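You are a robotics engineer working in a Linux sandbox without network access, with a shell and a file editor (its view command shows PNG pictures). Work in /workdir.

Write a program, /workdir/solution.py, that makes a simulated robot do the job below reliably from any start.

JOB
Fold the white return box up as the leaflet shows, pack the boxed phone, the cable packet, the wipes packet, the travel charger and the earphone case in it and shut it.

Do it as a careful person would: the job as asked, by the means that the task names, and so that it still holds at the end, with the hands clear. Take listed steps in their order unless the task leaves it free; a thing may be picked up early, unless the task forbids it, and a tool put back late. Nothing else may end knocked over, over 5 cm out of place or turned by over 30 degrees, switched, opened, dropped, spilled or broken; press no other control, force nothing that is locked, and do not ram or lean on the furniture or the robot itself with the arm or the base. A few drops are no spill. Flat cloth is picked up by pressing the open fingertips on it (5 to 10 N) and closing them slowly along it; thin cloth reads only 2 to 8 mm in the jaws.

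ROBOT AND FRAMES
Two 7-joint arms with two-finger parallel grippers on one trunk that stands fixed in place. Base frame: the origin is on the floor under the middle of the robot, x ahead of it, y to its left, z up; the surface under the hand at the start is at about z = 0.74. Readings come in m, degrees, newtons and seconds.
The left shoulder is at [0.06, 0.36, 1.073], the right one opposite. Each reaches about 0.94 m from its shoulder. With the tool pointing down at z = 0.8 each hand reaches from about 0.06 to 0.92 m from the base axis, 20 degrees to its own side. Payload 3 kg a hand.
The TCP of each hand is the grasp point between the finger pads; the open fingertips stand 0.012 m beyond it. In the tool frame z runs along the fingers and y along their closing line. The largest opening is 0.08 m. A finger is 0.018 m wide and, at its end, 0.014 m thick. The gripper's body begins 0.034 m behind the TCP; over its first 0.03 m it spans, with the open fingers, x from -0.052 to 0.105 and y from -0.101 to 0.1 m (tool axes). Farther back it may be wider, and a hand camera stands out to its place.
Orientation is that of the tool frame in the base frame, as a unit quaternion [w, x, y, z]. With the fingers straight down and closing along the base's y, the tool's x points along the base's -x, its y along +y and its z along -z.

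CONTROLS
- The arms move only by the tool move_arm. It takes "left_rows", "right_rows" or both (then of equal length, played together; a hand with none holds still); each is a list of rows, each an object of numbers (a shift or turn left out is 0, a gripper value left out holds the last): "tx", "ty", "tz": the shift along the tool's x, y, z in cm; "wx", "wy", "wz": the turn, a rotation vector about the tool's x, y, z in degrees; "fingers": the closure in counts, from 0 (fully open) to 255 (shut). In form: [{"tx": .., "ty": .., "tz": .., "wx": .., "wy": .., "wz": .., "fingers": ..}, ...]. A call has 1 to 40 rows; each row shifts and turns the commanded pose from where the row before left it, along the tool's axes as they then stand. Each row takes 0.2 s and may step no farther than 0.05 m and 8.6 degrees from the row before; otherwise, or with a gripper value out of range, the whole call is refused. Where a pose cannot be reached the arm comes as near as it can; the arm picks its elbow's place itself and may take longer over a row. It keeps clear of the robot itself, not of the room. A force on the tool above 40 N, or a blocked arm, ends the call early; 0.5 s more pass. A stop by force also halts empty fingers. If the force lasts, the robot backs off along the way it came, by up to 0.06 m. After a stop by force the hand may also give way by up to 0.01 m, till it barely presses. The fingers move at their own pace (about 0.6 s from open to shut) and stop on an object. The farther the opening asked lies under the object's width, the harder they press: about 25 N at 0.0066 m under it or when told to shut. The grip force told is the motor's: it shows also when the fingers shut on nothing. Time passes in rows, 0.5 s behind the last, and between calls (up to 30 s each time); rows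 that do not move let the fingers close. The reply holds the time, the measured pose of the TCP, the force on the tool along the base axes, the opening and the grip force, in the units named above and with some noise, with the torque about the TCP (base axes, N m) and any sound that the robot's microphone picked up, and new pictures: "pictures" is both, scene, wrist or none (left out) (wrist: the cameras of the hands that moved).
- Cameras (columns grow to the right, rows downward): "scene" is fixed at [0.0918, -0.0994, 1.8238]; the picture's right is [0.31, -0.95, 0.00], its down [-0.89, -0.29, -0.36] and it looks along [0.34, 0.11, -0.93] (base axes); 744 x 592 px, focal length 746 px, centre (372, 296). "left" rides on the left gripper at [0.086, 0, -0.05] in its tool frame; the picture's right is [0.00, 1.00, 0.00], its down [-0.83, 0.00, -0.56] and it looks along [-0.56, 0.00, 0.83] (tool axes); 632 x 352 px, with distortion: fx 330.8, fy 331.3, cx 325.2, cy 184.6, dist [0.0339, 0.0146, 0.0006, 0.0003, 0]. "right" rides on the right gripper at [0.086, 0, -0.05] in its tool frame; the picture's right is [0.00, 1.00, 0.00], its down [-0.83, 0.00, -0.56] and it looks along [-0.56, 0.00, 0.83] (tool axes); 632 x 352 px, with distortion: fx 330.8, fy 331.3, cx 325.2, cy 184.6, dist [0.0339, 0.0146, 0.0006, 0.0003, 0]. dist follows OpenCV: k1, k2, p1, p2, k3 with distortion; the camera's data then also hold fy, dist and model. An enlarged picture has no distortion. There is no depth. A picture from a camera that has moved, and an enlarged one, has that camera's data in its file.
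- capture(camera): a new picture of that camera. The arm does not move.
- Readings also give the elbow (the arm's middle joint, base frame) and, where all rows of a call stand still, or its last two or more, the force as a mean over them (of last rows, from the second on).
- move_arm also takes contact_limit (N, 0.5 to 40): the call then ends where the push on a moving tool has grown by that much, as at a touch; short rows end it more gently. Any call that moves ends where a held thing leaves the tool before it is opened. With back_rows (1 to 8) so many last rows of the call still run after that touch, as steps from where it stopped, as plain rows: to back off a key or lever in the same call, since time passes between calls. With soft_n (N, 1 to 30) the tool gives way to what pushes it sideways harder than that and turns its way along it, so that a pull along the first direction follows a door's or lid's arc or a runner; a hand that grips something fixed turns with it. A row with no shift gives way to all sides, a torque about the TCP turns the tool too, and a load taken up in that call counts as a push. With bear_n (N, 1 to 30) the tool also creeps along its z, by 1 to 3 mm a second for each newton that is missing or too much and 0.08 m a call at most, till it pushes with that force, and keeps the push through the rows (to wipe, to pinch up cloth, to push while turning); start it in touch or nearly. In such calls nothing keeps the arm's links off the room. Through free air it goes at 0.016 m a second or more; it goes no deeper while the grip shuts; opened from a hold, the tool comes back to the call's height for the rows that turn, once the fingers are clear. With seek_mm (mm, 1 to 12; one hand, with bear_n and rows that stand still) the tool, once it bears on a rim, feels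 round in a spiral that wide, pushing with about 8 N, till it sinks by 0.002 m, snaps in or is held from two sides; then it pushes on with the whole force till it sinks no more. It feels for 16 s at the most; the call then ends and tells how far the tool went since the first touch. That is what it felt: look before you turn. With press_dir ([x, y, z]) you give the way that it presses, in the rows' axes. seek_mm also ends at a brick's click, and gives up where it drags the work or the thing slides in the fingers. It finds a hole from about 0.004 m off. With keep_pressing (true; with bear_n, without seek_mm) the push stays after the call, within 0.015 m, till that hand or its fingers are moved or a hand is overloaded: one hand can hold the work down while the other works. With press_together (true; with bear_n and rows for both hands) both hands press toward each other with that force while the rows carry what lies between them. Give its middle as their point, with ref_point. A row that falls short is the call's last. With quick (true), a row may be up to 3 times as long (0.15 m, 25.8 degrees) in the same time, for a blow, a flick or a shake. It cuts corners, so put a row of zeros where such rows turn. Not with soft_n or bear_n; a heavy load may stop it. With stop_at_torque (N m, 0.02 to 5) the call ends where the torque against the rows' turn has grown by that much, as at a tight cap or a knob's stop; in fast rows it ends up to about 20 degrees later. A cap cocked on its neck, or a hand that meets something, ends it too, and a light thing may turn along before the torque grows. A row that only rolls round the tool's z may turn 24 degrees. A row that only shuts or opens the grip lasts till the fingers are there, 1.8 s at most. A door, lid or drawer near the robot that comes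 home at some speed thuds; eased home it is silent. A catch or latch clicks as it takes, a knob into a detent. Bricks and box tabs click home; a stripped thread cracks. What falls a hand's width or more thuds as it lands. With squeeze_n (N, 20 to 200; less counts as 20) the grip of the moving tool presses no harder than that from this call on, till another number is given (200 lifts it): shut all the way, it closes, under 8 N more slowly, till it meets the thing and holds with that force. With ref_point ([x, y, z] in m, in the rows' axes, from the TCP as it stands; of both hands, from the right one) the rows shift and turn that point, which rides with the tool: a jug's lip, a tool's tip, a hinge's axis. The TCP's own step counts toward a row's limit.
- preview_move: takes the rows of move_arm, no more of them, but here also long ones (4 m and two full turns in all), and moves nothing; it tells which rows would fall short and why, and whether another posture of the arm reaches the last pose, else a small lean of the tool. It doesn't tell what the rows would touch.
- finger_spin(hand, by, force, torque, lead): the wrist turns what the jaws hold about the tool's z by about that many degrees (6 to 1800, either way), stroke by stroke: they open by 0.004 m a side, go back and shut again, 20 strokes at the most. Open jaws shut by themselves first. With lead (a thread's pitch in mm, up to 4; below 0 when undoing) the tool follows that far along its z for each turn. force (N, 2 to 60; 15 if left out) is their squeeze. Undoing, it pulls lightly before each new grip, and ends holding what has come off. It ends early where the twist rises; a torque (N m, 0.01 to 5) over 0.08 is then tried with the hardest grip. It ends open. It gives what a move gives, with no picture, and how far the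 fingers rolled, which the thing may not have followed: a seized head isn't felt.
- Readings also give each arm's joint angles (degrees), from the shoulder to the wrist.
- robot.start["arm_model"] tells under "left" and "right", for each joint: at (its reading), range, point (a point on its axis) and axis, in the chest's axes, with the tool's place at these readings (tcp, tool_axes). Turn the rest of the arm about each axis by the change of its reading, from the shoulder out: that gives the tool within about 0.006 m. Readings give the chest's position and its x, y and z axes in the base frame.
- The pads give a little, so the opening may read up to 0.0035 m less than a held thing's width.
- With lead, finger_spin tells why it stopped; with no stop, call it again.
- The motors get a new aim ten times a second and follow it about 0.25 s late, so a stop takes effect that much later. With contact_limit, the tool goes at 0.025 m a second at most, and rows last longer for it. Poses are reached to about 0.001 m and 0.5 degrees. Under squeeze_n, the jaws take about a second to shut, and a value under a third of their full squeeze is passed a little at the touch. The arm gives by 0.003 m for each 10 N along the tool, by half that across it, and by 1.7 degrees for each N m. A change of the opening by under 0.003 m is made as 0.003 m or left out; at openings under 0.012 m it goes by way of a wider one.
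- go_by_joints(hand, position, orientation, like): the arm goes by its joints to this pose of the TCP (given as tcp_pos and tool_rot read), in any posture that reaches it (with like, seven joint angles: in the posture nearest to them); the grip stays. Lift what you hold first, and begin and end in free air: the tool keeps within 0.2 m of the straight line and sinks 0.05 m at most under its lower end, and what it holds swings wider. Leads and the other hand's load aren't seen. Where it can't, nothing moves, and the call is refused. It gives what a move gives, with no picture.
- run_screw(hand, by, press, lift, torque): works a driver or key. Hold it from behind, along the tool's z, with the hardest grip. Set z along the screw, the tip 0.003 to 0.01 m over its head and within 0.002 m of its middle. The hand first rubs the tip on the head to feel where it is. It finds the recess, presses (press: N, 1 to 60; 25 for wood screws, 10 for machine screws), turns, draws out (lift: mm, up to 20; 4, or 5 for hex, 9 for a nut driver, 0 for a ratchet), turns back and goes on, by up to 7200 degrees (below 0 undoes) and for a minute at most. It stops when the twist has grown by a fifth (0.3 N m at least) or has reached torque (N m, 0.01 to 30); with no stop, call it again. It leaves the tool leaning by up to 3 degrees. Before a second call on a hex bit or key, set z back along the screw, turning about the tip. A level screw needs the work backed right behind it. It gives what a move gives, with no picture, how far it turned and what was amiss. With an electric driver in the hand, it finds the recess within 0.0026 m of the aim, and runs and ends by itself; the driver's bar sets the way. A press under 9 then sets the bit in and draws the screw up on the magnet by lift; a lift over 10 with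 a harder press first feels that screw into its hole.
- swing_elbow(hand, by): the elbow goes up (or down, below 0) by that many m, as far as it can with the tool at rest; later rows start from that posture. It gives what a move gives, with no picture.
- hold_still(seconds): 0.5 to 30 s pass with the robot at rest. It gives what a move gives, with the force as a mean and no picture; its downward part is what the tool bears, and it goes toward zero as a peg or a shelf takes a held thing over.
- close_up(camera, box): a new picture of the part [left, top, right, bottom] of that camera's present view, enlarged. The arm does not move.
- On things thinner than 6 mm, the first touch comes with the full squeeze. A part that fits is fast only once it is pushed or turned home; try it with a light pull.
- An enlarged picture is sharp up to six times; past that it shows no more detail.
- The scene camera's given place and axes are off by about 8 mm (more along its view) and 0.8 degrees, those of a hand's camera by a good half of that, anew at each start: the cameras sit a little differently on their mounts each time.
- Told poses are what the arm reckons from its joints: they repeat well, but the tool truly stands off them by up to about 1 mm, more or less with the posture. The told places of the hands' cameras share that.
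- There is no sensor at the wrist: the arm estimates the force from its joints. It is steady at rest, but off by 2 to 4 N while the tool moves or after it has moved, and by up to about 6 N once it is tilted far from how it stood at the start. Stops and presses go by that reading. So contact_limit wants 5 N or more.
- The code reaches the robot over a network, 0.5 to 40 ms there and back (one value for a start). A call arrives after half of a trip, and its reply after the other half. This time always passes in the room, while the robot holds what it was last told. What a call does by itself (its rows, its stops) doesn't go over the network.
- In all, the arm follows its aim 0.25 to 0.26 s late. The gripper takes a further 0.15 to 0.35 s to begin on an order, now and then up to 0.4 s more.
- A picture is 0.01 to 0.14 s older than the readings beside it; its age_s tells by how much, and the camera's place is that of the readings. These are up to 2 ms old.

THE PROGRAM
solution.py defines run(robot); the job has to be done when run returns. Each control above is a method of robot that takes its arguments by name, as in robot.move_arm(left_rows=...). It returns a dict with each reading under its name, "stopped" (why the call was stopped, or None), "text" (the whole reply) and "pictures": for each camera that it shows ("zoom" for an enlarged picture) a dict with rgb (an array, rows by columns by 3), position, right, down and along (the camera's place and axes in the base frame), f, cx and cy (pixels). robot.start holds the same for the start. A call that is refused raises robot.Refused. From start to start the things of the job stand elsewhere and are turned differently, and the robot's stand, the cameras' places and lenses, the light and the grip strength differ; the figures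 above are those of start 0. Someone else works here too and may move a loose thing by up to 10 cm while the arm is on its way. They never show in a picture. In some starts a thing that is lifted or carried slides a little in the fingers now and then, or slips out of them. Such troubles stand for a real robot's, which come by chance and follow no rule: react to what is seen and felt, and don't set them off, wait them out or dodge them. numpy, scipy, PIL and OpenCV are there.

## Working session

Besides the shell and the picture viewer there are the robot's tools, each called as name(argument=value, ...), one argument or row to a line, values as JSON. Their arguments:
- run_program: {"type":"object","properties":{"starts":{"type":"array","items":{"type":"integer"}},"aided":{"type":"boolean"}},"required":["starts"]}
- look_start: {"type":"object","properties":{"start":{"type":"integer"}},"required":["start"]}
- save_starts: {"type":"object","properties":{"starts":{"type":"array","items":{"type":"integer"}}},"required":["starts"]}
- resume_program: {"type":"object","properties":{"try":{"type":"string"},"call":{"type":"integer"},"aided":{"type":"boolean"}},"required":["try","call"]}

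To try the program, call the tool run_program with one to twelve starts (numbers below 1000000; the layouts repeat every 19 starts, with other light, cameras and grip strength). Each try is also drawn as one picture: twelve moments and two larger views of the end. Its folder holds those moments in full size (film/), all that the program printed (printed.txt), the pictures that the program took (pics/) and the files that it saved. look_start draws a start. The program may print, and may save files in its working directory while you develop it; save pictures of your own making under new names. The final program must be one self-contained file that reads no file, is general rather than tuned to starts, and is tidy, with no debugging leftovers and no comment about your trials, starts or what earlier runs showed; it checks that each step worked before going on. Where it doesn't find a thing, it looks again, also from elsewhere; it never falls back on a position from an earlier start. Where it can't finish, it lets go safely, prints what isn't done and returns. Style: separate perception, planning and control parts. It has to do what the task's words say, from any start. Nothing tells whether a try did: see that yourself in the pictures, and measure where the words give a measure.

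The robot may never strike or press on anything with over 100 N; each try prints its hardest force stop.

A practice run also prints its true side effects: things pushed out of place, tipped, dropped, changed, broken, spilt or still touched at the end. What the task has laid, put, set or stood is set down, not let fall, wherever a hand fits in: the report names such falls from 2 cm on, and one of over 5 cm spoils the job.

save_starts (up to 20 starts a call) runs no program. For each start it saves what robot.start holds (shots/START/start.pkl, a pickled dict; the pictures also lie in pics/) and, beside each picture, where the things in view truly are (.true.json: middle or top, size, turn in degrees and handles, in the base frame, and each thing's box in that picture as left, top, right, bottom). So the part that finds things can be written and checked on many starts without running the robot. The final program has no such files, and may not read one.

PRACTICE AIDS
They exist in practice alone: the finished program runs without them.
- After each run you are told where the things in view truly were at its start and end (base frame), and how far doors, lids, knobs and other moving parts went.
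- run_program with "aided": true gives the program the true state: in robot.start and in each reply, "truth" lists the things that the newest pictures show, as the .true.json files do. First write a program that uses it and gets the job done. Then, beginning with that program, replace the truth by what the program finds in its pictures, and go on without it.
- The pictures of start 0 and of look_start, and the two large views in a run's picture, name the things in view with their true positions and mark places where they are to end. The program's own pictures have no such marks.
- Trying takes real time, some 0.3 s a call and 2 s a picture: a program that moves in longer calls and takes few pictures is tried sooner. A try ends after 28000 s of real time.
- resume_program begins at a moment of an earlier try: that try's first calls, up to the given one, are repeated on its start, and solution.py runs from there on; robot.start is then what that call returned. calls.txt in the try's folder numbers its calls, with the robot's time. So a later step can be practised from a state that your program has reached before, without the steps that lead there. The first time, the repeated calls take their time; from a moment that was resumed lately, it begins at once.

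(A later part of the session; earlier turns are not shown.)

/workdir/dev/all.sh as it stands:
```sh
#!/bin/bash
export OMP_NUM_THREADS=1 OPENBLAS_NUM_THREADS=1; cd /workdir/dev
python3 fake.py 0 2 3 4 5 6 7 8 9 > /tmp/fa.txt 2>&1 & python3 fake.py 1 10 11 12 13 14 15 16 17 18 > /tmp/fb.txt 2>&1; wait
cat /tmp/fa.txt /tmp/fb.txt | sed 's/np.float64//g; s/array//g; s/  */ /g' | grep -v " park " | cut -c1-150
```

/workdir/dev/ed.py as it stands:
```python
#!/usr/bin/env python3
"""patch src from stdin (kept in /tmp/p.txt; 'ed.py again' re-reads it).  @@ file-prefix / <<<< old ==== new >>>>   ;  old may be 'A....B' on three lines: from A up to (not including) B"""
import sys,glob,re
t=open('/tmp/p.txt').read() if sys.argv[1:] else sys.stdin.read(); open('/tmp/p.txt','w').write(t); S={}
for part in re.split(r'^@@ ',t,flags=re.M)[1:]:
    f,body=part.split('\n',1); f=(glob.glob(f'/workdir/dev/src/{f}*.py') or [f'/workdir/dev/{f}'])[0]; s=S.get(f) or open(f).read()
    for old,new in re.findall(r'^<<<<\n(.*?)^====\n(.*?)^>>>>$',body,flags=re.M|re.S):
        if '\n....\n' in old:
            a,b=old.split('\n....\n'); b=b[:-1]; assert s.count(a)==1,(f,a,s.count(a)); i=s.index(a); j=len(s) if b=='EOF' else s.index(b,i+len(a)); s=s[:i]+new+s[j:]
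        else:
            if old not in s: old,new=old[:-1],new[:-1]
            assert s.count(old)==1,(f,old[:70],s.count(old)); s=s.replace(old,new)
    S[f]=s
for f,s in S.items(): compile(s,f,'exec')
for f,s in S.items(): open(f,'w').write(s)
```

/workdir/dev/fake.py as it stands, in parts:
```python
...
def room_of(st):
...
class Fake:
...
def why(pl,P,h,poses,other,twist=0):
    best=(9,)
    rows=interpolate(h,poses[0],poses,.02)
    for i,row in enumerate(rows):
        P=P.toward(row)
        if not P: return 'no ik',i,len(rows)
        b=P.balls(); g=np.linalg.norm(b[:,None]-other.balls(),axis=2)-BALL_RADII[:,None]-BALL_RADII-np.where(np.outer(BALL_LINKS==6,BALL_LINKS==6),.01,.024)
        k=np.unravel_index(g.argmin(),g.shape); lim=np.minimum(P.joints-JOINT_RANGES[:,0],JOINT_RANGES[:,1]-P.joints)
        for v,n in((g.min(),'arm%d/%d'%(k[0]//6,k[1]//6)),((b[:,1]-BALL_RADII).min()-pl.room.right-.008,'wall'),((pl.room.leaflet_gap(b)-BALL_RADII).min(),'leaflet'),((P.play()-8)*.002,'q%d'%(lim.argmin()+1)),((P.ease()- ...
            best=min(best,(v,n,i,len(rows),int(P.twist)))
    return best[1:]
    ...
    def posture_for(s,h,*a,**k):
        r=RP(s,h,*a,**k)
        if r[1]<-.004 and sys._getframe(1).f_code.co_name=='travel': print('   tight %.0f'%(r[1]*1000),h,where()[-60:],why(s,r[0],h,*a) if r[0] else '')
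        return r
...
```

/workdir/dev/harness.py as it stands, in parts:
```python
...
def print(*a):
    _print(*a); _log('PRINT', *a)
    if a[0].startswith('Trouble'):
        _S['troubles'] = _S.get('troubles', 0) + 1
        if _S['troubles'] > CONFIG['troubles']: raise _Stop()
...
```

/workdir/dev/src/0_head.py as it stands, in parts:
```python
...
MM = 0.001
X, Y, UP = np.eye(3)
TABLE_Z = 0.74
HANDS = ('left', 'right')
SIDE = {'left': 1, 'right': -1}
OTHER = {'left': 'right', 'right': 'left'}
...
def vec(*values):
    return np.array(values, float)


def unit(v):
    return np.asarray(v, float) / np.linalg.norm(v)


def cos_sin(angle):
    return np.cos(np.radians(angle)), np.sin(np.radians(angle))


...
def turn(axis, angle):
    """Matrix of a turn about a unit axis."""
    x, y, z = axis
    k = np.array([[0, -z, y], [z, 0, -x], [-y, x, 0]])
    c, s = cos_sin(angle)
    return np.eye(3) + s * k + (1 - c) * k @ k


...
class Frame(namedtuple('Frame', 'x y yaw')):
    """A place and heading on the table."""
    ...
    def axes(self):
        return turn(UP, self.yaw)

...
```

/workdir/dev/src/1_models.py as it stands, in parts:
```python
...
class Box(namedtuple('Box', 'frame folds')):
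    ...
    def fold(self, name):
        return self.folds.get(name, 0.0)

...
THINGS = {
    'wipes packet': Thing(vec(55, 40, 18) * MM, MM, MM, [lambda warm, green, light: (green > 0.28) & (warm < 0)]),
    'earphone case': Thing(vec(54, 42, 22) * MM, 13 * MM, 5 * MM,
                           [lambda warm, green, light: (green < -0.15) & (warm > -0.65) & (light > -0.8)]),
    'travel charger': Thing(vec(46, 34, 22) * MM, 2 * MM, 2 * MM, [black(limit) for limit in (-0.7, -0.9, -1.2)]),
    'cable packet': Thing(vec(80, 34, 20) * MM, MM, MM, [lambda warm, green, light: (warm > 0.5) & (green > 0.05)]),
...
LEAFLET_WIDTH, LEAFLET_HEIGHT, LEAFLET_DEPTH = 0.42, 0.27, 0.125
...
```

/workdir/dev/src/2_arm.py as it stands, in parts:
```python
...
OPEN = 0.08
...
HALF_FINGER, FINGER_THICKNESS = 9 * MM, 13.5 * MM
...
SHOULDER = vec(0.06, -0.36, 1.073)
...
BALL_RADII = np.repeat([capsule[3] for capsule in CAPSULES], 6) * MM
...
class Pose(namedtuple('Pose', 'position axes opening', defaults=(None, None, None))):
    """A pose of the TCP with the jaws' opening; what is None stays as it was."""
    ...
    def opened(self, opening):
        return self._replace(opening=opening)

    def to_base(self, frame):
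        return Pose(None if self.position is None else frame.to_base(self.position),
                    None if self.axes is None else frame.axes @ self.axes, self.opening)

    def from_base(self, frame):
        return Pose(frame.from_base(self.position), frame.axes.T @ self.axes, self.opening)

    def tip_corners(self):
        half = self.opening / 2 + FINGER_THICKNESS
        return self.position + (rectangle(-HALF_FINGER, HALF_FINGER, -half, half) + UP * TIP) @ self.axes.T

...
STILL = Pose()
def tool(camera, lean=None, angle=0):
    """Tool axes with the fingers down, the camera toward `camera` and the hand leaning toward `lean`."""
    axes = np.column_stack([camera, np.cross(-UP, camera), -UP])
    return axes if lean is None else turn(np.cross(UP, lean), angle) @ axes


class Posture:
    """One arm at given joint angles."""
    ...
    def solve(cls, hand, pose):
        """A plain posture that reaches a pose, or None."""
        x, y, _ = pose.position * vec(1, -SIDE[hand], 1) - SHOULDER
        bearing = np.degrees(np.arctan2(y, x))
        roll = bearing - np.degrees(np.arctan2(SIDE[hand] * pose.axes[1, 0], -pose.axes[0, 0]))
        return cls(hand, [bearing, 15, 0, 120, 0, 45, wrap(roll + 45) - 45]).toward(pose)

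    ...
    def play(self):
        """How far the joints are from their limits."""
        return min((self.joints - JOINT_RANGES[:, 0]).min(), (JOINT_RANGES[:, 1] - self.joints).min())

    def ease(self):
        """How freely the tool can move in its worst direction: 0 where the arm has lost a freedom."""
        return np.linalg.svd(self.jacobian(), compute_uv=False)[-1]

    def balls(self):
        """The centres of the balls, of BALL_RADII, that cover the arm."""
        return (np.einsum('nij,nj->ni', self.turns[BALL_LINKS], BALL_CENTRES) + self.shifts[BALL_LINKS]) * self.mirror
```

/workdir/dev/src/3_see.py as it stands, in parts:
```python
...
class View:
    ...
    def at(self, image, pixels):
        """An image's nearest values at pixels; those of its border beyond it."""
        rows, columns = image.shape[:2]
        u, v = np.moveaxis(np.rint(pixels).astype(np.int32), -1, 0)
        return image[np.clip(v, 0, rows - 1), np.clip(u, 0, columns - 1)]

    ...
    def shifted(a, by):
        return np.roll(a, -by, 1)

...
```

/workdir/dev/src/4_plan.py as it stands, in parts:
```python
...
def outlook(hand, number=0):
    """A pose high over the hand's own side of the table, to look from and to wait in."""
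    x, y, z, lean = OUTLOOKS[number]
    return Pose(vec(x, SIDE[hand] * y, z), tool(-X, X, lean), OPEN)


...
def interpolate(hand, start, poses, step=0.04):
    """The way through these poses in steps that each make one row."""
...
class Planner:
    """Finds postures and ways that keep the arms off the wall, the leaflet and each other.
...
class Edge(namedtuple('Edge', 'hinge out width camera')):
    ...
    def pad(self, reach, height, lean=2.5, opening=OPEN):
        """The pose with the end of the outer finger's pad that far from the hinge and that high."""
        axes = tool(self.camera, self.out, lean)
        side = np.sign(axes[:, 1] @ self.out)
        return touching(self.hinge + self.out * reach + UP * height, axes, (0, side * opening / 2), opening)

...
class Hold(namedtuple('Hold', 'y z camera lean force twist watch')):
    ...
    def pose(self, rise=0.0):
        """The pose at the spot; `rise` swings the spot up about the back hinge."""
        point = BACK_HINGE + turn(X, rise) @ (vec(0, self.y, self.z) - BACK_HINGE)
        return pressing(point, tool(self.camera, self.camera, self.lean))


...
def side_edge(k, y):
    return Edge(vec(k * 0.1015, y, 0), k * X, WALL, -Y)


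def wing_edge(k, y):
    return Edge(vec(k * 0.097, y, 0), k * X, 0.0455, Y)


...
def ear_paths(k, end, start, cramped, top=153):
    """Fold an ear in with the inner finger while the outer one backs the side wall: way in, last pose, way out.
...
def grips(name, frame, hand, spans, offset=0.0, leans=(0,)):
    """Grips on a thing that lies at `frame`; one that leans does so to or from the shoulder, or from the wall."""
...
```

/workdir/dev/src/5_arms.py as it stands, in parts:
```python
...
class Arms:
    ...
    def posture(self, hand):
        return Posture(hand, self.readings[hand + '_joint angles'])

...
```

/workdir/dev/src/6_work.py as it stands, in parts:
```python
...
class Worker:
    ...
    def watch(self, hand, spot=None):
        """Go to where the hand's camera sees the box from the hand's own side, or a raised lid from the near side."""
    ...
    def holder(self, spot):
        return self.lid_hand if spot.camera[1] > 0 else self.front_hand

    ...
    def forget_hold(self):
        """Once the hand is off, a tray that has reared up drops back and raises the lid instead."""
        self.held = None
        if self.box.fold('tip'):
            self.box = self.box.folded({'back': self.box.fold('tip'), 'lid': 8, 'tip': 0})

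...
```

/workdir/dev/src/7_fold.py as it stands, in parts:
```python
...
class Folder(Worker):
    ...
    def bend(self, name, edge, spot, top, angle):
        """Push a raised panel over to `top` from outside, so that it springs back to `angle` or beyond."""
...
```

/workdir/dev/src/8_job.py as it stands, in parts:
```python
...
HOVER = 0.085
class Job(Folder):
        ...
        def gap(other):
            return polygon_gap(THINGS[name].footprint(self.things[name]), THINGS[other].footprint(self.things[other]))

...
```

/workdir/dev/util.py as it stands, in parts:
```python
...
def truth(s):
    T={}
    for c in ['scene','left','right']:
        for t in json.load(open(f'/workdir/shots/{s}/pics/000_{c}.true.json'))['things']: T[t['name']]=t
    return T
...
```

```bash
cd /workdir/dev; python3 ed.py <<'END'
@@ 6
<<<<
            hand, lid_was_down = self.holder(self.held), self.box.fold('tip')
            self.forget_hold()
            if lid_was_down:
                self.watch(self.lid_hand)
            self.watch(hand)
====
            spot, lid_was_down = self.held, self.box.fold('tip')
            self.forget_hold()
            if lid_was_down:
                self.watch(self.lid_hand, spot)
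            self.watch(self.holder(spot))
>>>>
END
./all.sh
```

```text
START 0 [ 0.286 -0.57 0.47 ] [0.67 0.06 0. ] box [0.46 0.03] 163.0 work [ 0.418 0.035 180. ]
 tight trip -6 right 3 place_blank>shift_blank>retire>visit>travel
 73 place_blank>shift_blank>retire>visit>travel>swing {'arms': 0.018}
 tight -11 left place_blank>shift_blank>travel ('q4', 16, 17, -56)
 94 place_blank>shift_blank>inspect>watch>visit>travel>rise {'left play': 2.941}
 95 place_blank>shift_blank>inspect>watch>visit>travel>swing {'left play': 2.941}
 96 place_blank>shift_blank>inspect>watch>visit>travel>swing {'left play': 2.941}
 slow lay the flat box between the hands 48
 tight -5 left fold_ears>action>approach>travel ('q4', 0, 23, -62)
 tight -11 right fold_lid_rims>lift>action>approach>travel ('q4', 3, 29, -39)
 358 fold_lid_rims>lift>action {'right play': 2.622}
 361 fold_lid_rims>lift>action {'right play': 3.815}
 362 fold_lid_rims>lift>watch>visit>travel>rise {'right play': 3.315}
 363 fold_lid_rims>lift>watch>visit>travel>swing {'right play': 3.347}
 tight -12 right fold_lid_rims>bend>action>approach>travel ('q4', 2, 22, 75)
 FAILED fold the lid's wings and flap ('Trouble folding the wing: the right arm has no room there.', 'fold_lid_rims>bend') 
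 end t=504 calls=365 pics=70 cpu=55
START 2 [ 0.382 -0.582 0.526] [0.84 0.03 7. ] box [ 0.57 -0.01] 4.0 work [ 0.568 -0.035 0. ]
 end t=757 calls=532 pics=98 cpu=12
START 3 [ 0.386 -0.582 0.53 ] [0.86 0.01 2. ] box [0.66 0.03] -175.0 work [ 0.572 0.035 -180. ]
 423 pack>action>move_thing>travel>swing {'right play': 2.878}
 424 pack>action>move_thing>travel>swing {'right play': 2.878}
 tight -24 right shut>crease_lid>hold>inspect>watch>visit>travel 
 FAILED shut the box ('Trouble creasing the lid: the right arm has no room there.', 'shut') 
 end t=685 calls=500 pics=96 cpu=17
START 4 [ 0.322 -0.57 0.448] [ 0.72 0.08 -6. ] box [ 0.53 -0.01] -171.0 work [ 0.454 0.035 -180. ]
 slow lay the flat box between the hands 31
 tight -4 right fold_lid_rims>bend>action>approach>travel ('q4', 0, 22, 33)
 tight -24 right shut>crease_lid>hold>inspect>watch>visit>travel 
 FAILED shut the box ('Trouble creasing the lid: the right arm has no room there.', 'shut') 
 end t=715 calls=514 pics=96 cpu=43
START 5 [ 0.458 -0.602 0.522] [ 0.95 -0.07 2. ] box [ 0.61 -0.05] 20.0 work [ 0.59 -0.035 0. ]
 FAILED pack the cable packet ('Trouble packing the cable packet: there is no way to move the cable packet.', 'pack') 
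 end t=565 calls=405 pics=82 cpu=8
START 6 [ 0.382 -0.582 0.526] [ 0.82 -0.05 -8. ] box [ 0.57 -0.01] -168.0 work [ 0.568 0.035 -180. ]
 394 pack>action>move_thing>travel>swing {'right play': 2.892}
 395 pack>action>move_thing>travel>swing {'right play': 2.892}
 tight -11 right shut>crease_lid>hold>inspect>watch>visit>travel ('arm7/6', 0, 3, 33)
 470 shut>crease_lid>hold>inspect>watch>visit>travel>swing {'arms': 0.013}
 471 shut>crease_lid>hold>inspect>watch>visit>travel>rise {'arms': 0.013}
 472 shut>crease_lid>hold>inspect>watch>visit>travel>swing {'arms': 0.013, 'hands': 0.0}
 473 shut>crease_lid>hold>inspect>watch>visit>travel>swing {'hands': 0.008}
 end t=742 calls=523 pics=98 cpu=16
START 7 [ 0.39 -0.682 0.426] [ 0.84 -0.01 -5. ] box [ 0.62 -0.1 ] 163.0 work [ 0.576 0.035 180. ]
 tight -24 right shut>crease_lid>hold>inspect>watch>visit>travel 
 FAILED shut the box ('Trouble creasing the lid: the right arm has no room there.', 'shut') 
 end t=687 calls=490 pics=94 cpu=13
START 8 [ 0.29 -0.582 0.526] [ 0.77 -0.08 0. ] box [ 0.5 -0.01] 177.0 work [ 0.53 0.035 180. ]
 tight trip -8 right 3 place_blank>shift_blank>retire>visit>travel
 58 place_blank>shift_blank>retire>visit>travel>swing {'arms': 0.016}
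 slow lay the flat box between the hands 20
 slow pack the earphone case 74
 tight -10 right shut>crease_lid>hold>inspect>watch>visit>travel ('arm7/6', 0, 3, 33)
 484 shut>crease_lid>hold>inspect>watch>visit>travel>swing {'arms': 0.014}
 485 shut>crease_lid>hold>inspect>watch>visit>travel>rise {'arms': 0.013}
 486 shut>crease_lid>hold>inspect>watch>visit>travel>swing {'arms': 0.013}
 end t=748 calls=536 pics=100 cpu=109
START 9 [ 0.282 -0.678 0.43 ] [ 0.76 -0.15 3. ] box [ 0.5 -0.01] -157.0 work [ 0.51 0.035 -180. ]
 slow pack the travel charger 31
 tight -18 right shut>crease_lid>hold>inspect>watch>visit>travel ('arm7/4', 0, 3, 33)
 FAILED shut the box ('Trouble creasing the lid: the right arm has no room there.', 'shut') 
 end t=668 calls=482 pics=94 cpu=42
START 1 [ 0.33 -0.68 0.454] [ 0.8 -0.05 0. ] box [ 0.53 -0.16] -173.0 work [ 0.531 0.035 -180. ]
 tight -4 right pack>action>move_thing>travel ('ease', 6, 69, 0)
 414 pack>action>move_thing>put {'right leaflet': -0.001}
 tight -24 right shut>crease_lid>hold>inspect>watch>visit>travel 
 FAILED shut the box ('Trouble creasing the lid: the right arm has no room there.', 'shut') 
 end t=683 calls=496 pics=96 cpu=15
START 10 [ 0.386 -0.582 0.526] [0.85 0.01 0. ] box [0.55 0. ] 167.0 work [ 0.572 0.035 180. ]
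 tight -11 right shut>crease_lid>hold>inspect>watch>visit>travel ('arm7/6', 0, 3, 33)
 474 shut>crease_lid>hold>inspect>watch>visit>travel>swing {'arms': 0.013}
 475 shut>crease_lid>hold>inspect>watch>visit>travel>rise {'arms': 0.013}
 476 shut>crease_lid>hold>inspect>watch>visit>travel>swing {'arms': 0.013}
 end t=753 calls=526 pics=98 cpu=15
START 11 [ 0.438 -0.686 0.422] [ 0.88 -0.18 -3. ] box [ 0.62 -0.08] -176.0 work [ 0.609 0.035 -180. ]
 tight -24 right shut>crease_lid>hold>inspect>watch>visit>travel 
 FAILED shut the box ('Trouble creasing the lid: the right arm has no room there.', 'shut') 
 end t=662 calls=479 pics=94 cpu=12
START 12 [ 0.282 -0.57 0.394] [ 0.74 -0.13 -8. ] box [ 0.52 -0.16] 159.0 work [ 0.507 0.035 180. ]
 tight -5 left blank>shift_blank>make_room>park><genexpr>>move_thing>travel ('q7', 0, 46, 42)
 FAILED lay the flat box between the hands ('Trouble moving the flat box: the hands have no room to move the box.', 'place_blank') 
 end t=79 calls=68 pics=19 cpu=21
START 13 [ 0.334 -0.682 0.426] [ 0.76 -0.03 -7. ] box [ 0.56 -0.04] 166.0 work [ 0.514 0.035 180. ]
 tight -11 right shut>crease_lid>hold>inspect>watch>visit>travel ('arm7/6', 0, 3, 33)
 471 shut>crease_lid>hold>inspect>watch>visit>travel>swing {'arms': 0.013}
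 472 shut>crease_lid>hold>inspect>watch>visit>travel>rise {'arms': 0.013}
 473 shut>crease_lid>hold>inspect>watch>visit>travel>swing {'arms': 0.013, 'hands': -0.002}
 474 shut>crease_lid>hold>inspect>watch>visit>travel>swing {'hands': 0.006}
 end t=742 calls=523 pics=98 cpu=12
START 14 [ 0.298 -0.57 0.494] [ 0.75 -0.04 -4. ] box [ 0.55 -0.05] 170.0 work [ 0.502 0.035 180. ]
 tight -24 right shut>crease_lid>hold>inspect>watch>visit>travel 
 FAILED shut the box ('Trouble creasing the lid: the right arm has no room there.', 'shut') 
 end t=653 calls=470 pics=92 cpu=19
START 15 [ 0.334 -0.57 0.478] [ 0.74 0.04 -11. ] box [ 0.5 -0.05] 148.0 work [ 0.466 0.035 180. ]
 slow lay the flat box between the hands 20
 tight -21 right shut>crease_lid>hold>inspect>watch>visit>travel ('arm7/4', 0, 3, 33)
 FAILED shut the box ('Trouble creasing the lid: the right arm has no room there.', 'shut') 
 end t=674 calls=478 pics=92 cpu=31
START 16 [ 0.386 -0.634 0.474] [ 0.84 -0.03 -8. ] box [ 0.66 -0.03] 167.0 work [ 0.572 0.035 180. ]
 tight -20 right shut>crease_lid>hold>inspect>watch>visit>travel ('arm7/4', 0, 3, 33)
 FAILED shut the box ('Trouble creasing the lid: the right arm has no room there.', 'shut') 
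 end t=687 calls=499 pics=96 cpu=18
START 17 [ 0.386 -0.634 0.478] [ 0.77 -0.15 -5. ] box [0.54 0. ] -176.0 work [ 0.518 0.035 -180. ]
 tight -24 right shut>crease_lid>hold>inspect>watch>visit>travel 
 FAILED shut the box ('Trouble creasing the lid: the right arm has no room there.', 'shut') 
 end t=681 calls=489 pics=94 cpu=12
START 18 [ 0.45 -0.646 0.382] [ 0.9 -0.14 0. ] box [ 0.61 -0.04] 168.0 work [ 0.582 0.035 180. ]
 144 fold_ears>watch>visit>travel>swing {'left play': 3.27}
 145 fold_ears>watch>visit>travel>swing {'left play': 3.27}
 FAILED pack the cable packet ('Trouble packing the cable packet: there is no way to move the cable packet.', 'pack') 
 end t=613 calls=439 pics=86 cpu=12
```

```bash
cd /workdir/dev; python3 ed.py <<'END'
@@ 6
<<<<
        for hand in (self.lid_hand, self.front_hand):
            self.watch(hand, spot if spot and hand != self.holder(spot) else None)
====
        middle = self.box.frame.to_base(0.03 * Y)
        for hand in sorted(HANDS, key=lambda hand: SIDE[hand] * (self.arms.pose(hand).position - middle)[1]):
            self.watch(hand, spot if spot and hand != self.holder(spot) else None)
>>>>
END
cat S.py; cat > /tmp/lay.py <<'END'
import sys; sys.path.insert(0,'/workdir/dev')
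from S import *
for st in (0,5,12,18,4,15):
    T=util.truth(st); print(st,{k[:5]:(np.round(v['centre'][:2],3).tolist(),v['yaw']) for k,v in T.items() if k in THINGS or k=='white return box'})
END
python3 /tmp/lay.py
```

```text
import glob,sys,json,os
sys.path.insert(0,'/workdir/dev')
import util
exec(compile(''.join(open(f).read() for f in sorted(glob.glob('/workdir/dev/src/*.py'))),'SRC','exec'))
np.set_printoptions(precision=3,suppress=True,linewidth=200)
def draw(view,box,reach=3*MM,scale=1):
    im=cv2.resize(view.rgb.astype(np.uint8),None,fx=scale,fy=scale,interpolation=cv2.INTER_CUBIC)
    u=cv2.resize(view.usable,None,fx=scale,fy=scale,interpolation=cv2.INTER_NEAREST); im[u==0]//=2
    t=trace_rim(view,box,reach); pl=box.placements(); A,S=(np.array(a)[t.panel] for a in zip(*pl.values()))
    for p,o in zip(view.project(np.einsum('nij,nj->ni',A,t.flat)+S),t.offset):
        cv2.circle(im,tuple(np.rint((p+.5)*scale-.5).astype(int)),1,(255,0,0) if np.isnan(o) else (0,200,0) if abs(o)<1.2*MM else (0,0,255),-1)
    return im
0 {'white': ([0.462, 0.033], 163.0), 'boxed': ([0.413, 0.399], 134.0), 'cable': ([0.342, 0.261], 105.0), 'wipes': ([0.598, -0.187], 23.0), 'trave': ([0.551, -0.36], -103.0), 'earph': ([0.347, -0.419], 111.0)}
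5 {'white': ([0.607, -0.047], 20.0), 'boxed': ([0.537, 0.422], 122.0), 'cable': ([0.886, 0.354], -106.0), 'wipes': ([0.795, -0.247], 48.0), 'trave': ([0.667, -0.439], -106.0), 'earph': ([0.67, -0.363], -140.0)}
12 {'white': ([0.515, -0.162], 159.0), 'boxed': ([0.388, 0.224], -41.0), 'cable': ([0.629, 0.165], -21.0), 'trave': ([0.718, -0.523], -114.0), 'earph': ([0.663, -0.368], -171.0)}
18 {'white': ([0.611, -0.036], 168.0), 'boxed': ([0.649, 0.28], -143.0), 'cable': ([0.853, 0.173], -115.0), 'wipes': ([0.746, -0.388], 170.0), 'trave': ([0.847, -0.157], -59.0), 'earph': ([0.581, -0.445], 91.0)}
4 {'white': ([0.526, -0.009], -171.0), 'boxed': ([0.472, 0.268], -12.0), 'cable': ([0.668, 0.226], 157.0), 'wipes': ([0.788, -0.262], 125.0), 'trave': ([0.615, -0.471], 108.0), 'earph': ([0.416, -0.361], 107.0)}
15 {'white': ([0.502, -0.052], 148.0), 'boxed': ([0.416, 0.318], 82.0), 'cable': ([0.71, 0.284], 135.0), 'wipes': ([0.57, -0.401], -27.0), 'trave': ([0.729, -0.284], 16.0), 'earph': ([0.411, -0.441], -91.0)}
```

```bash
cd /workdir/dev; cat sh.py | head -30; python3 - <<'END'
import cv2,numpy as np
ims=[cv2.imread(f'/workdir/shots/{s}/pics/000_scene.png') for s in (0,5,12,18)]
ims=[cv2.resize(i,None,fx=.8,fy=.8,interpolation=cv2.INTER_AREA) for i in ims]
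cv2.imwrite('/workdir/pics/s.png',np.vstack([np.hstack(ims[:2]),np.hstack(ims[2:])]))
END
```

```text
#!/usr/bin/env python3
# contact sheet: sh.py RUN [cols] [scale] [pattern...]
import sys,glob,os; sys.path.insert(0,'/workdir/dev')
from util import *
run=sys.argv[1]
d=sorted(glob.glob(f'/workdir/runs/{run}*'))[-1] if run!='last' else sorted(glob.glob('/workdir/runs/*'),key=os.path.getmtime)[-1]
cols=int(sys.argv[2]) if len(sys.argv)>2 else 3; sc=float(sys.argv[3]) if len(sys.argv)>3 else 1
pats=sys.argv[4:] or ['*']
fs=sorted(set(f for p in pats for f in glob.glob(f'{d}/pics/{p}.png')))
if pats==['*']: fs=[f for f in fs if not os.path.basename(f).startswith('000')]
ims=[]
for f in fs:
    im=np.array(Image.open(f).convert('RGB')); im=cv2.resize(im,None,fx=sc,fy=sc,interpolation=cv2.INTER_AREA)
    cv2.putText(im,os.path.basename(f)[:-4],(3,14),0,0.5,(255,255,0),1); ims.append(im)
sheet(ims,cols,'/workdir/pics/s.png'); print(d,len(ims))
```

View /workdir/pics/s.png

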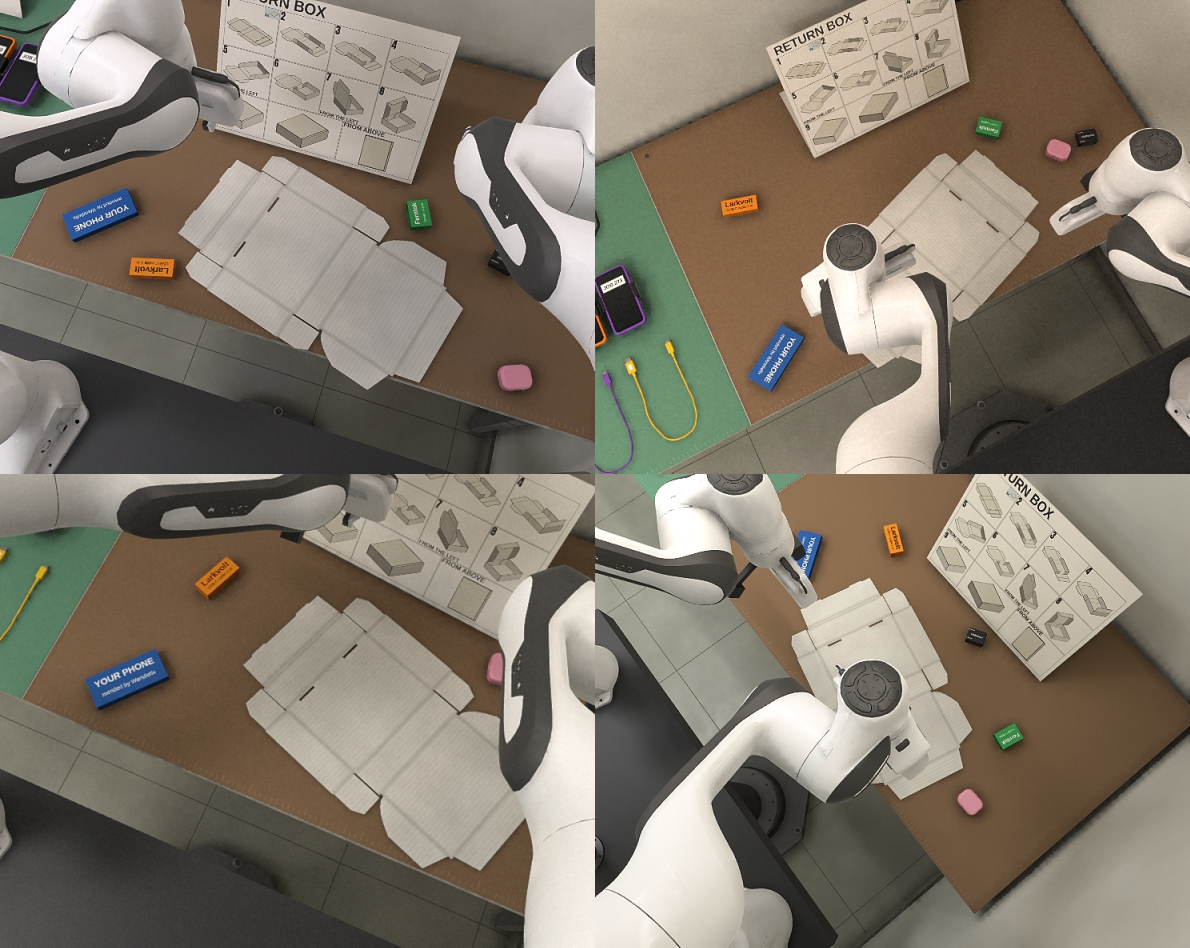

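```bash
cd /workdir/dev; cat > t_grip.py <<'END'
import sys
from fake import *
st,name=int(sys.argv[1]),[n for n in THINGS if sys.argv[2] in n][0]
T=util.truth(st); pl=Planner(room_of(st)); fr=Frame(*T[name]['centre'][:2],T[name]['yaw'])
for hand in sorted(HANDS,key=lambda h:-SIDE[h]*fr.y)[:1]:
    other=Posture.solve(OTHER[hand],outlook(OTHER[hand]))
    for g in grips(name,fr,hand,(1,0),0,eval(sys.argv[3])):
        p=g.at(fr); out=[]
        for poses in([p],[p.shifted(UP*HOVER),p]):
            P,m=pl.posture_for(hand,poses); out.append('%.0f %s'%(m*1000,why(pl,P,hand,poses,other)[0] if P else ('-' if Posture.solve(hand,poses[0]) else 'noik')))
        print(hand,'w%.0f'%(g.width*1000),'cam',p.axes[:2,0].round(1),'z',p.axes[:,2].round(2),out)
END
python3 t_grip.py 5 cable 0,15,30,45; python3 t_grip.py 18 cable 0,15,30,45;  python3 t_grip.py 18 charger 0,15,30 | grep -v "\['-24"
```

```text
left w34 cam [-0.3 -1. ] z [ 0.  0. -1.] ['-24 noik', '-24 noik']
left w34 cam [0.3 1. ] z [ 0.  0. -1.] ['-24 noik', '-24 noik']
left w34 cam [-0.3 -0.9] z [ 0.07  0.25 -0.97] ['-24 noik', '-24 noik']
left w34 cam [-0.3 -0.9] z [ 0.   -0.26 -0.97] ['-24 noik', '-24 noik']
left w34 cam [0.3 0.9] z [ 0.07  0.25 -0.97] ['-24 noik', '-24 noik']
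left w34 cam [0.3 0.9] z [ 0.   -0.26 -0.97] ['-24 noik', '-24 noik']
left w34 cam [-0.2 -0.8] z [ 0.14  0.48 -0.87] ['-24 noik', '-24 -']
left w34 cam [0.2 0.8] z [ 0.14  0.48 -0.87] ['-24 noik', '-24 -']
left w34 cam [-0.2 -0.7] z [ 0.19  0.68 -0.71] ['-24 noik', '-24 -']
left w34 cam [0.2 0.7] z [ 0.19  0.68 -0.71] ['-24 noik', '-24 -']
left w34 cam [-0.4 -0.9] z [ 0.  0. -1.] ['-24 noik', '-24 noik']
left w34 cam [0.4 0.9] z [ 0.  0. -1.] ['-24 noik', '-24 noik']
left w34 cam [-0.4 -0.9] z [ 0.11  0.23 -0.97] ['-24 noik', '-24 -']
left w34 cam [-0.4 -0.9] z [-0.   -0.26 -0.97] ['-24 noik', '-24 -']
left w34 cam [0.4 0.9] z [ 0.11  0.23 -0.97] ['-24 noik', '-24 -']
left w34 cam [0.4 0.9] z [-0.   -0.26 -0.97] ['-24 noik', '-24 -']
left w34 cam [-0.4 -0.8] z [ 0.21  0.45 -0.87] ['-24 noik', '-24 -']
left w34 cam [0.4 0.8] z [ 0.21  0.45 -0.87] ['-24 noik', '-24 -']
left w34 cam [-0.3 -0.6] z [ 0.3   0.64 -0.71] ['-24 noik', '-24 -']
left w34 cam [0.3 0.6] z [ 0.3   0.64 -0.71] ['-24 noik', '-24 -']
right w46 cam [0.8 0.5] z [ 0.25  0.06 -0.97] ['0 ease', '0 ease']
right w46 cam [0.8 0.5] z [ 0.22  0.13 -0.97] ['0 q7', '0 q7']
right w46 cam [-0.8 -0.5] z [ 0.25  0.06 -0.97] ['0 ease', '0 ease']
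right w46 cam [-0.8 -0.5] z [ 0.22  0.13 -0.97] ['0 ease', '0 ease']
right w34 cam [ 0.4 -0.7] z [ 0.26 -0.43 -0.87] ['-4 ease', '-4 ease']
right w34 cam [-0.4  0.7] z [ 0.26 -0.43 -0.87] ['-4 ease', '-4 ease']
right w46 cam [0.7 0.4] z [ 0.43  0.26 -0.87] ['0 ease', '0 q7']
right w46 cam [-0.7 -0.4] z [ 0.43  0.26 -0.87] ['0 ease', '0 ease']
```

```bash
cd /workdir/dev; cat > /tmp/far.py <<'END'
import sys; sys.path.insert(0,'/workdir/dev')
from S import *
# distance from work x to the leaflet's foot at which the real hand (blocks) / capsules just touch
g=np.array([(x,y,z) for x in(0,) for y in np.linspace(-.3,.4,141) for z in np.linspace(0,.27,55)]); 
def need(poses):
    worst=0
    for p in interpolate('left',poses[0],poses,.01):
        if p.opening is None: p=p.opened(.08)
        for d in np.arange(.30,.1,-.002):
            pts=g+np.outer(d+g[:,2]*LEAFLET_DEPTH/LEAFLET_HEIGHT,X)
            if d<=worst: break
            if p.gap(pts[np.linalg.norm(pts-p.position,axis=1)<.25])<0: worst=d; break
    return round(worst*1000)
k=1
e=side_edge(k,-.065); print('side lift',need([e.pad(e.width+7*MM,0),e.pad(e.width,-.002)]))
e=side_edge(k,.02); print('side bend',need([e.bend(10).shifted(e.out*7*MM),e.bend(30)]))
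for s in(-15,0,15): print('ear',s,need(ear_paths(k,1,s,False)[0][1:4]))
e=wing_edge(k,.226); print('wing',need([e.pad(e.width+7*MM,0),e.pad(e.width,-.002)]))
print(ear_paths(k,1,-15,False)[0][1].position)
END
python3 /tmp/far.py; sed -i 's/return r._replace(right=min(-.57.*/return r._replace(right=r.left-1.108)/' fake.py; grep -n "def find_room" -A42 src/3_see.py
```

```text
side lift 202
side bend 200
ear -15 234
ear 0 222
ear 15 214
wing 190
[0.151 0.136 0.03 ]
315:def find_room(views):
316-    step = 0.004
317-    grid = ground_grid(0.15, 1.1, -0.95, 0.8, step)
318-    brown = np.any([view.at(view.brown * view.usable, view.project(grid)) for view in views], 0)
319-    brown = cv2.morphologyEx(brown.astype(np.uint8), cv2.MORPH_OPEN, np.ones((3, 3), np.uint8))
320-    _, labels, stats, _ = cv2.connectedComponentsWithStats(brown)
321-    brown = (brown > 0) & (stats[labels, cv2.CC_STAT_AREA] > 0.01 / step ** 2)
322-    if not brown.any():
323-        raise Failed('the table is not in sight')
324-    xs, ys = grid[:, 0, 0], grid[0, :, 1]
325-    rows, columns = brown[brown.any(1)], brown[:, brown.any(0)]
326-    near = np.percentile(xs[columns.argmax(0)], 20)
327-    right = np.percentile(ys[rows.argmax(1)], 30)
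328-    left = np.percentile(ys[::-1][rows[:, ::-1].argmax(1)], 70)
329-    across = np.linspace(-0.2, 0.2, 21)
330-    paper = [(0.008, y, 0) for y in across]
331-    bare = [(-0.008, y, 0) for y in across] + [(0.004, k * y, 0) for k in (1, -1) for y in (0.22, 0.23, 0.24)]
332-    leaflet = best_frame(views, np.array(paper), np.array(bare), np.arange(near + 0.34, near + 0.65, step),
333-                         np.arange(-0.45, 0.35, step), np.arange(-16, 16.1, 1))
334-    return Room(near, right, left, leaflet)
335-
336-
337-# ---- the things: a rounded block is fitted to each blob of the right colour ----
338-
339-Sighting = namedtuple('Sighting', 'frame misfit whole')
340-WAYS = np.column_stack(cos_sin(np.arange(0, 360, 10)))
341-
342-
343-def fit_thing(view, thing, outline, height):
344-    """Fit the thing, lying at this height, to how far a blob's outline reaches in each direction."""
345-    tips = outline[(outline @ WAYS.T).argmax(0)]
346-    reach = (tips * WAYS).sum(1) + 0.5
347-    cut = view.at(cv2.erode(view.usable, np.ones((7, 7), np.uint8)), tips) == 0
348-    core = thing.core() + UP * height
349-
350-    def errors(values):
351-        x, y, yaw, blur = values
352-        points = Frame(x, y, yaw).to_base(core)
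353-        scale = view.focal[0] / np.maximum((points - view.position) @ view.axes[:, 2], 0.01)
354-        error = (view.project(points) @ WAYS.T + thing.edge * scale[:, None]).max(0) - blur - reach
355-        return np.append(np.where(cut, np.minimum(error, 0), error) / scale.mean() / MM, 2 * blur)
356-
357-    middle = view.ground(outline, height + thing.size[2] / 2).mean(0)
```

```bash
cd /workdir/dev; python3 ed.py <<'END'
@@ 4
<<<<
(posture.play() - 8) * 2 * MM, (posture.ease() - 0.06) * 0.1)
====
(posture.play() - 8) * 1.5 * MM, (posture.ease() - 0.06) * 0.1)
>>>>
<<<<
a degree at a joint counts as 2 mm."""
====
a joint's degree counts as 1.5 mm."""
>>>>
<<<<
default=room.near + 0.132), y, yaw)
====
default=room.near + 0.134), y, yaw)
>>>>
<<<<
class Grip(namedtuple('Grip', 'hand pose width')):
....
def carry_path(
====
class Grip(namedtuple('Grip', 'hand pose width widest')):
    """How a hand holds a thing: its pose in the thing's frame, and the least and greatest width between the jaws."""

    def at(self, frame, height=0.0):
        return self.pose.to_base(frame).shifted(UP * height)


def grips(name, frame, hand, spans, offset=0.0, attitudes=((0, 0),)):
    """Grips on a thing that lies at `frame`, for pairs of a lean and a skew.

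    The hand leans to or from the shoulder, or from the wall. Jaws that stand askew turn the thing as they close.
    """
    size = THINGS[name].size
    home = unit(frame.from_base(SHOULDER * vec(1, -SIDE[hand], 1)) * vec(1, 1, 0))
    for (lean, skew), span, k in itertools.product(attitudes, spans, (1, -1)):
        c, s = cos_sin(abs(skew))
        across, widest = turn(UP, skew) @ (Y, X)[span], (size[span] + 2 * HALF_FINGER * s) / c
        homeward = across * np.sign(across @ home)
        for toward in [homeward] if skew or not lean else [home, homeward, -home, Y @ frame.axes]:
            pose = Pose(across * offset, tool(k * across, toward, lean), min(OPEN, widest + 0.024))
            pose = pose.shifted(UP * ((3 * MM if lean else GRIP_HEIGHT) - pose.tip_corners()[:, 2].min()))
            if widest < OPEN - 0.015 and pose.opened(size[span] - 0.027).tip_corners()[:, 2].max() < size[2] - 4 * MM:
                yield Grip(hand, pose, size[span], widest)


>>>>
<<<<
GRIP_HEIGHT = 8.5 * MM  # of the fingertips over a thing's foot
====
GRIP_HEIGHT = 8.5 * MM  # of the fingertips over a thing's foot
ATTITUDES = (0, 0), (15, 0), (30, 0), (30, 20), (30, -20), (35, 35), (35, -35)
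>>>>
@@ 8
<<<<
    def free_grips(self, name, spans, offset=0.0, leans=(0,)):
====
    def free_grips(self, name, spans, offset=0.0, attitudes=ATTITUDES[:1]):
>>>>
<<<<
grips(name, frame, hand, spans, offset, leans):
====
grips(name, frame, hand, spans, offset, attitudes):
>>>>
<<<<
(1, 0), leans=(0, 15, 30))
====
(1, 0), attitudes=ATTITUDES)
>>>>
<<<<
        return -6 * MM < self.arms.pose(grip.hand).opening - grip.width < 3 * MM
====
        return grip.width - 6 * MM < self.arms.pose(grip.hand).opening < grip.widest + 3 * MM
>>>>
<<<<
[STILL.opened(grip.width + 6 * MM), STILL]
====
[STILL.opened(grip.widest + 6 * MM), STILL]
>>>>
END
sed -i 's/(P.play()-8)\*.002/(P.play()-8)*.0015/' fake.py; python3 t_grip.py 5 cable ATTITUDES | grep -v noik; ./all.sh | grep -v "^ end"
```

```text
left w34 cam [-0.5 -0.7] z [ 0.29  0.4  -0.87] ['-1 ease', '-1 ease']
left w34 cam [0.5 0.7] z [ 0.29  0.4  -0.87] ['-1 ease', '-1 ease']
left w34 cam [-0.6 -0.5] z [ 0.45  0.36 -0.82] ['0 ease', '0 ease']
left w34 cam [0.6 0.5] z [ 0.45  0.36 -0.82] ['0 ease', '0 ease']
START 0 [ 0.286 -0.638 0.47 ] [0.67 0.06 0. ] box [0.46 0.03] 163.0 work [ 0.42 0.035 180. ]
 tight -5 left place_blank>shift_blank>travel ('q4', 15, 17, -46)
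 slow lay the flat box between the hands 72
 208 raise_front_wall>action {'left play': -64.746}
 209 raise_front_wall>action {'left play': -71.31}
 210 raise_front_wall>action {'left play': -61.256}
 211 raise_front_wall>action {'left play': -61.256}
 213 raise_front_wall>action {'left play': -45.427}
 214 raise_front_wall>watch>visit>travel>rise {'left play': -44.71}
 215 raise_front_wall>watch>visit>travel>swing {'left play': -25.078}
 216 raise_front_wall>watch>visit>travel>swing {'left play': -25.078}
 tight -7 right fold_lid_rims>lift>action>approach>travel ('q4', 3, 29, -38)
 356 fold_lid_rims>lift>action {'right play': 2.935}
 360 fold_lid_rims>lift>watch>visit>travel>rise {'right play': 3.649}
 361 fold_lid_rims>lift>watch>visit>travel>swing {'right play': 3.731}
 tight -9 right fold_lid_rims>bend>action>approach>travel ('q4', 2, 22, 76)
 364 fold_lid_rims>bend>action>approach>travel>swing {'right play': 3.153}
 365 fold_lid_rims>bend>action {'right play': 2.57}
 426 pack>action>park><genexpr>>move_thing>travel>swing {'right play': 3.872}
 427 pack>action>park><genexpr>>move_thing>travel>swing {'right play': 3.872}
 slow pack the earphone case 55
START 2 [ 0.382 -0.582 0.526] [0.84 0.03 7. ] box [ 0.57 -0.01] 4.0 work [ 0.568 -0.035 0. ]
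START 3 [ 0.386 -0.582 0.53 ] [0.86 0.01 2. ] box [0.66 0.03] -175.0 work [ 0.572 0.035 -180. ]
 423 pack>action>move_thing>travel>swing {'right play': 2.878}
 424 pack>action>move_thing>travel>swing {'right play': 2.878}
START 4 [ 0.322 -0.66 0.448] [ 0.72 0.08 -6. ] box [ 0.53 -0.01] -171.0 work [ 0.456 0.035 -180. ]
 slow lay the flat box between the hands 34
START 5 [ 0.458 -0.586 0.522] [ 0.95 -0.07 2. ] box [ 0.61 -0.05] 20.0 work [ 0.592 -0.035 0. ]
 415 pack>action>park><genexpr>>move_thing>take {'left table': 0.0}
 416 pack>action>park><genexpr>>move_thing>take {'left table': 0.0}
 420 pack>action>park><genexpr>>move_thing>put>set_down {'left table': -0.001}
 421 pack>action>park><genexpr>>move_thing>put>set_down {'left table': -0.001}
START 6 [ 0.382 -0.582 0.526] [ 0.82 -0.05 -8. ] box [ 0.57 -0.01] -168.0 work [ 0.568 0.035 -180. ]
 394 pack>action>move_thing>travel>swing {'right play': 2.892}
 395 pack>action>move_thing>travel>swing {'right play': 2.892}
START 7 [ 0.39 -0.682 0.426] [ 0.84 -0.01 -5. ] box [ 0.62 -0.1 ] 163.0 work [ 0.576 0.035 180. ]
START 8 [ 0.29 -0.582 0.526] [ 0.77 -0.08 0. ] box [ 0.5 -0.01] 177.0 work [ 0.53 0.035 180. ]
 slow lay the flat box between the hands 21
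 slow pack the earphone case 63
START 9 [ 0.282 -0.678 0.43 ] [ 0.76 -0.15 3. ] box [ 0.5 -0.01] -157.0 work [ 0.51 0.035 -180. ]
 slow pack the travel charger 27
START 1 [ 0.33 -0.68 0.454] [ 0.8 -0.05 0. ] box [ 0.53 -0.16] -173.0 work [ 0.531 0.035 -180. ]
 tight -4 right pack>action>move_thing>travel ('ease', 6, 69, 0)
 414 pack>action>move_thing>put {'right leaflet': -0.001}
START 10 [ 0.386 -0.582 0.526] [0.85 0.01 0. ] box [0.55 0. ] 167.0 work [ 0.572 0.035 180. ]
START 11 [ 0.438 -0.686 0.422] [ 0.88 -0.18 -3. ] box [ 0.62 -0.08] -176.0 work [ 0.609 0.035 -180. ]
START 12 [ 0.282 -0.714 0.394] [ 0.74 -0.13 -8. ] box [ 0.52 -0.16] 159.0 work [ 0.507 0.035 180. ]
 slow lay the flat box between the hands 35
 tight trip -5 right 2 pack>action>move_thing>travel
 404 pack>action>move_thing>travel>swing {'arms': 0.02}
START 13 [ 0.334 -0.682 0.426] [ 0.76 -0.03 -7. ] box [ 0.56 -0.04] 166.0 work [ 0.514 0.035 180. ]
START 14 [ 0.298 -0.614 0.494] [ 0.75 -0.04 -4. ] box [ 0.55 -0.05] 170.0 work [ 0.502 0.035 180. ]
START 15 [ 0.334 -0.63 0.478] [ 0.74 0.04 -11. ] box [ 0.5 -0.05] 148.0 work [ 0.468 0.035 180. ]
 slow lay the flat box between the hands 20
START 16 [ 0.386 -0.634 0.474] [ 0.84 -0.03 -8. ] box [ 0.66 -0.03] 167.0 work [ 0.572 0.035 180. ]
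START 17 [ 0.386 -0.634 0.478] [ 0.77 -0.15 -5. ] box [0.54 0. ] -176.0 work [ 0.52 0.035 -180. ]
START 18 [ 0.45 -0.726 0.382] [ 0.9 -0.14 0. ] box [ 0.61 -0.04] 168.0 work [ 0.584 0.035 180. ]
```

```bash
cd /workdir/dev; grep -n "ATTITUDES" src/*.py | head; python3 ed.py <<'END'
@@ 4
<<<<
                   (balls[:, 1] - BALL_RADII).min() - self.room.right - 0.008,
====
                   (balls[:, 1] - BALL_RADII).min() - self.room.right - 0.008,
                   (balls[:, 2] - BALL_RADII).min() - TABLE_Z - 0.005,
>>>>
<<<<
keep the arms off the wall, the leaflet and each other.
====
keep the arms off the table, the wall, the leaflet and each other.
>>>>
END
export OMP_NUM_THREADS=1; UNTIL="raise the front" Q=200,212 python3 fake.py 0 | sed 's/np.float64//g; s/array//g; s/  */ /g' | cut -c1-190
```

```text
src/4_plan.py:373:ATTITUDES = (0, 0), (15, 0), (30, 0), (30, 20), (30, -20), (35, 35), (35, -35)
src/8_job.py:79:    def free_grips(self, name, spans, offset=0.0, attitudes=ATTITUDES[:1]):
src/8_job.py:103:        choices = [grip for grip in self.free_grips(name, (1, 0), attitudes=ATTITUDES)
START 0 [ 0.286 -0.638 0.47 ] [0.67 0.06 0. ] box [0.46 0.03] 163.0 work [ 0.42 0.035 180. ]
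 park wipes packet right [ 0.6 -0.19 23. ] -> [ 0.65 -0.25 23. ] lean 0
 park cable packet left [ 0.34 0.26 105. ] -> [ 0.54 0.32 90. ] lean 35
 tight -5 left place_blank>shift_blank>travel ('q4', 15, 17, -46)
 slow lay the flat box between the hands 56
 200 raise_front_wall>lift>action (([ 20., 10., 4., 156., -3., 14., 27.]), (0.063)) (([ 1., 41., 30., 139., -33., -7., -34.]), (0.074))
 201 l>lift>watch>visit>travel>rise (([ 19., 2., 5., 157., -1., 21., 25.]), (0.077)) (([ 1., 41., 30., 139., -33., -7., -34.]), (0.074))
 202 >lift>watch>visit>travel>swing (([ 7., -2., 20., 156., 3., 26., -21.]), (0.087)) (([ 1., 41., 30., 139., -33., -7., -34.]), (0.074))
 203 >lift>watch>visit>travel>swing (([ -4., -6., 34., 154., 7., 31., -66.]), (0.089)) (([ 1., 41., 30., 139., -33., -7., -34.]), (0.074))
 205 l>action>approach>travel>swing (([ 27., -9., -1., 155., -4., 31., -30.]), (0.109)) (([ 1., 41., 30., 139., -33., -7., -34.]), (0.074))
 206 l>action>approach>travel>swing (([ 59., -12., -37., 156., -14., 30., 5.]), (0.092)) (([ 1., 41., 30., 139., -33., -7., -34.]), (0.074))
 207 l>action>approach>travel>swing (([ 91., -15., -72., 157., -25., 30., 41.]), (0.06)) (([ 1., 41., 30., 139., -33., -7., -34.]), (0.074))
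 208 raise_front_wall>action {'left play': -64.746}
 208 raise_front_wall>action (([ 162., -22., -149., 152., -47., 12., 57.]), (0.055)) (([ 1., 41., 30., 139., -33., -7., -34.]), (0.074))
 209 raise_front_wall>action {'left play': -71.31}
 209 raise_front_wall>action (([ 164., -20., -145., 151., -43., 17., 59.]), (0.062)) (([ 1., 41., 30., 139., -33., -7., -34.]), (0.074))
 210 raise_front_wall>action {'left play': -61.256}
 210 raise_front_wall>action (([ 164., -20., -145., 151., -43., 17., 59.]), (0.062)) (([ 1., 41., 30., 139., -33., -7., -34.]), (0.074))
 211 raise_front_wall>action {'left play': -61.256}
 211 raise_front_wall>action (([ 158., -13., -128., 149., -26., 25., 52.]), (0.065)) (([ 1., 41., 30., 139., -33., -7., -34.]), (0.074))
 213 raise_front_wall>action {'left play': -45.427}
 214 raise_front_wall>watch>visit>travel>rise {'left play': -44.71}
 215 raise_front_wall>watch>visit>travel>swing {'left play': -25.078}
 216 raise_front_wall>watch>visit>travel>swing {'left play': -25.078}
 end t=315 calls=227 pics=44 cpu=59
```

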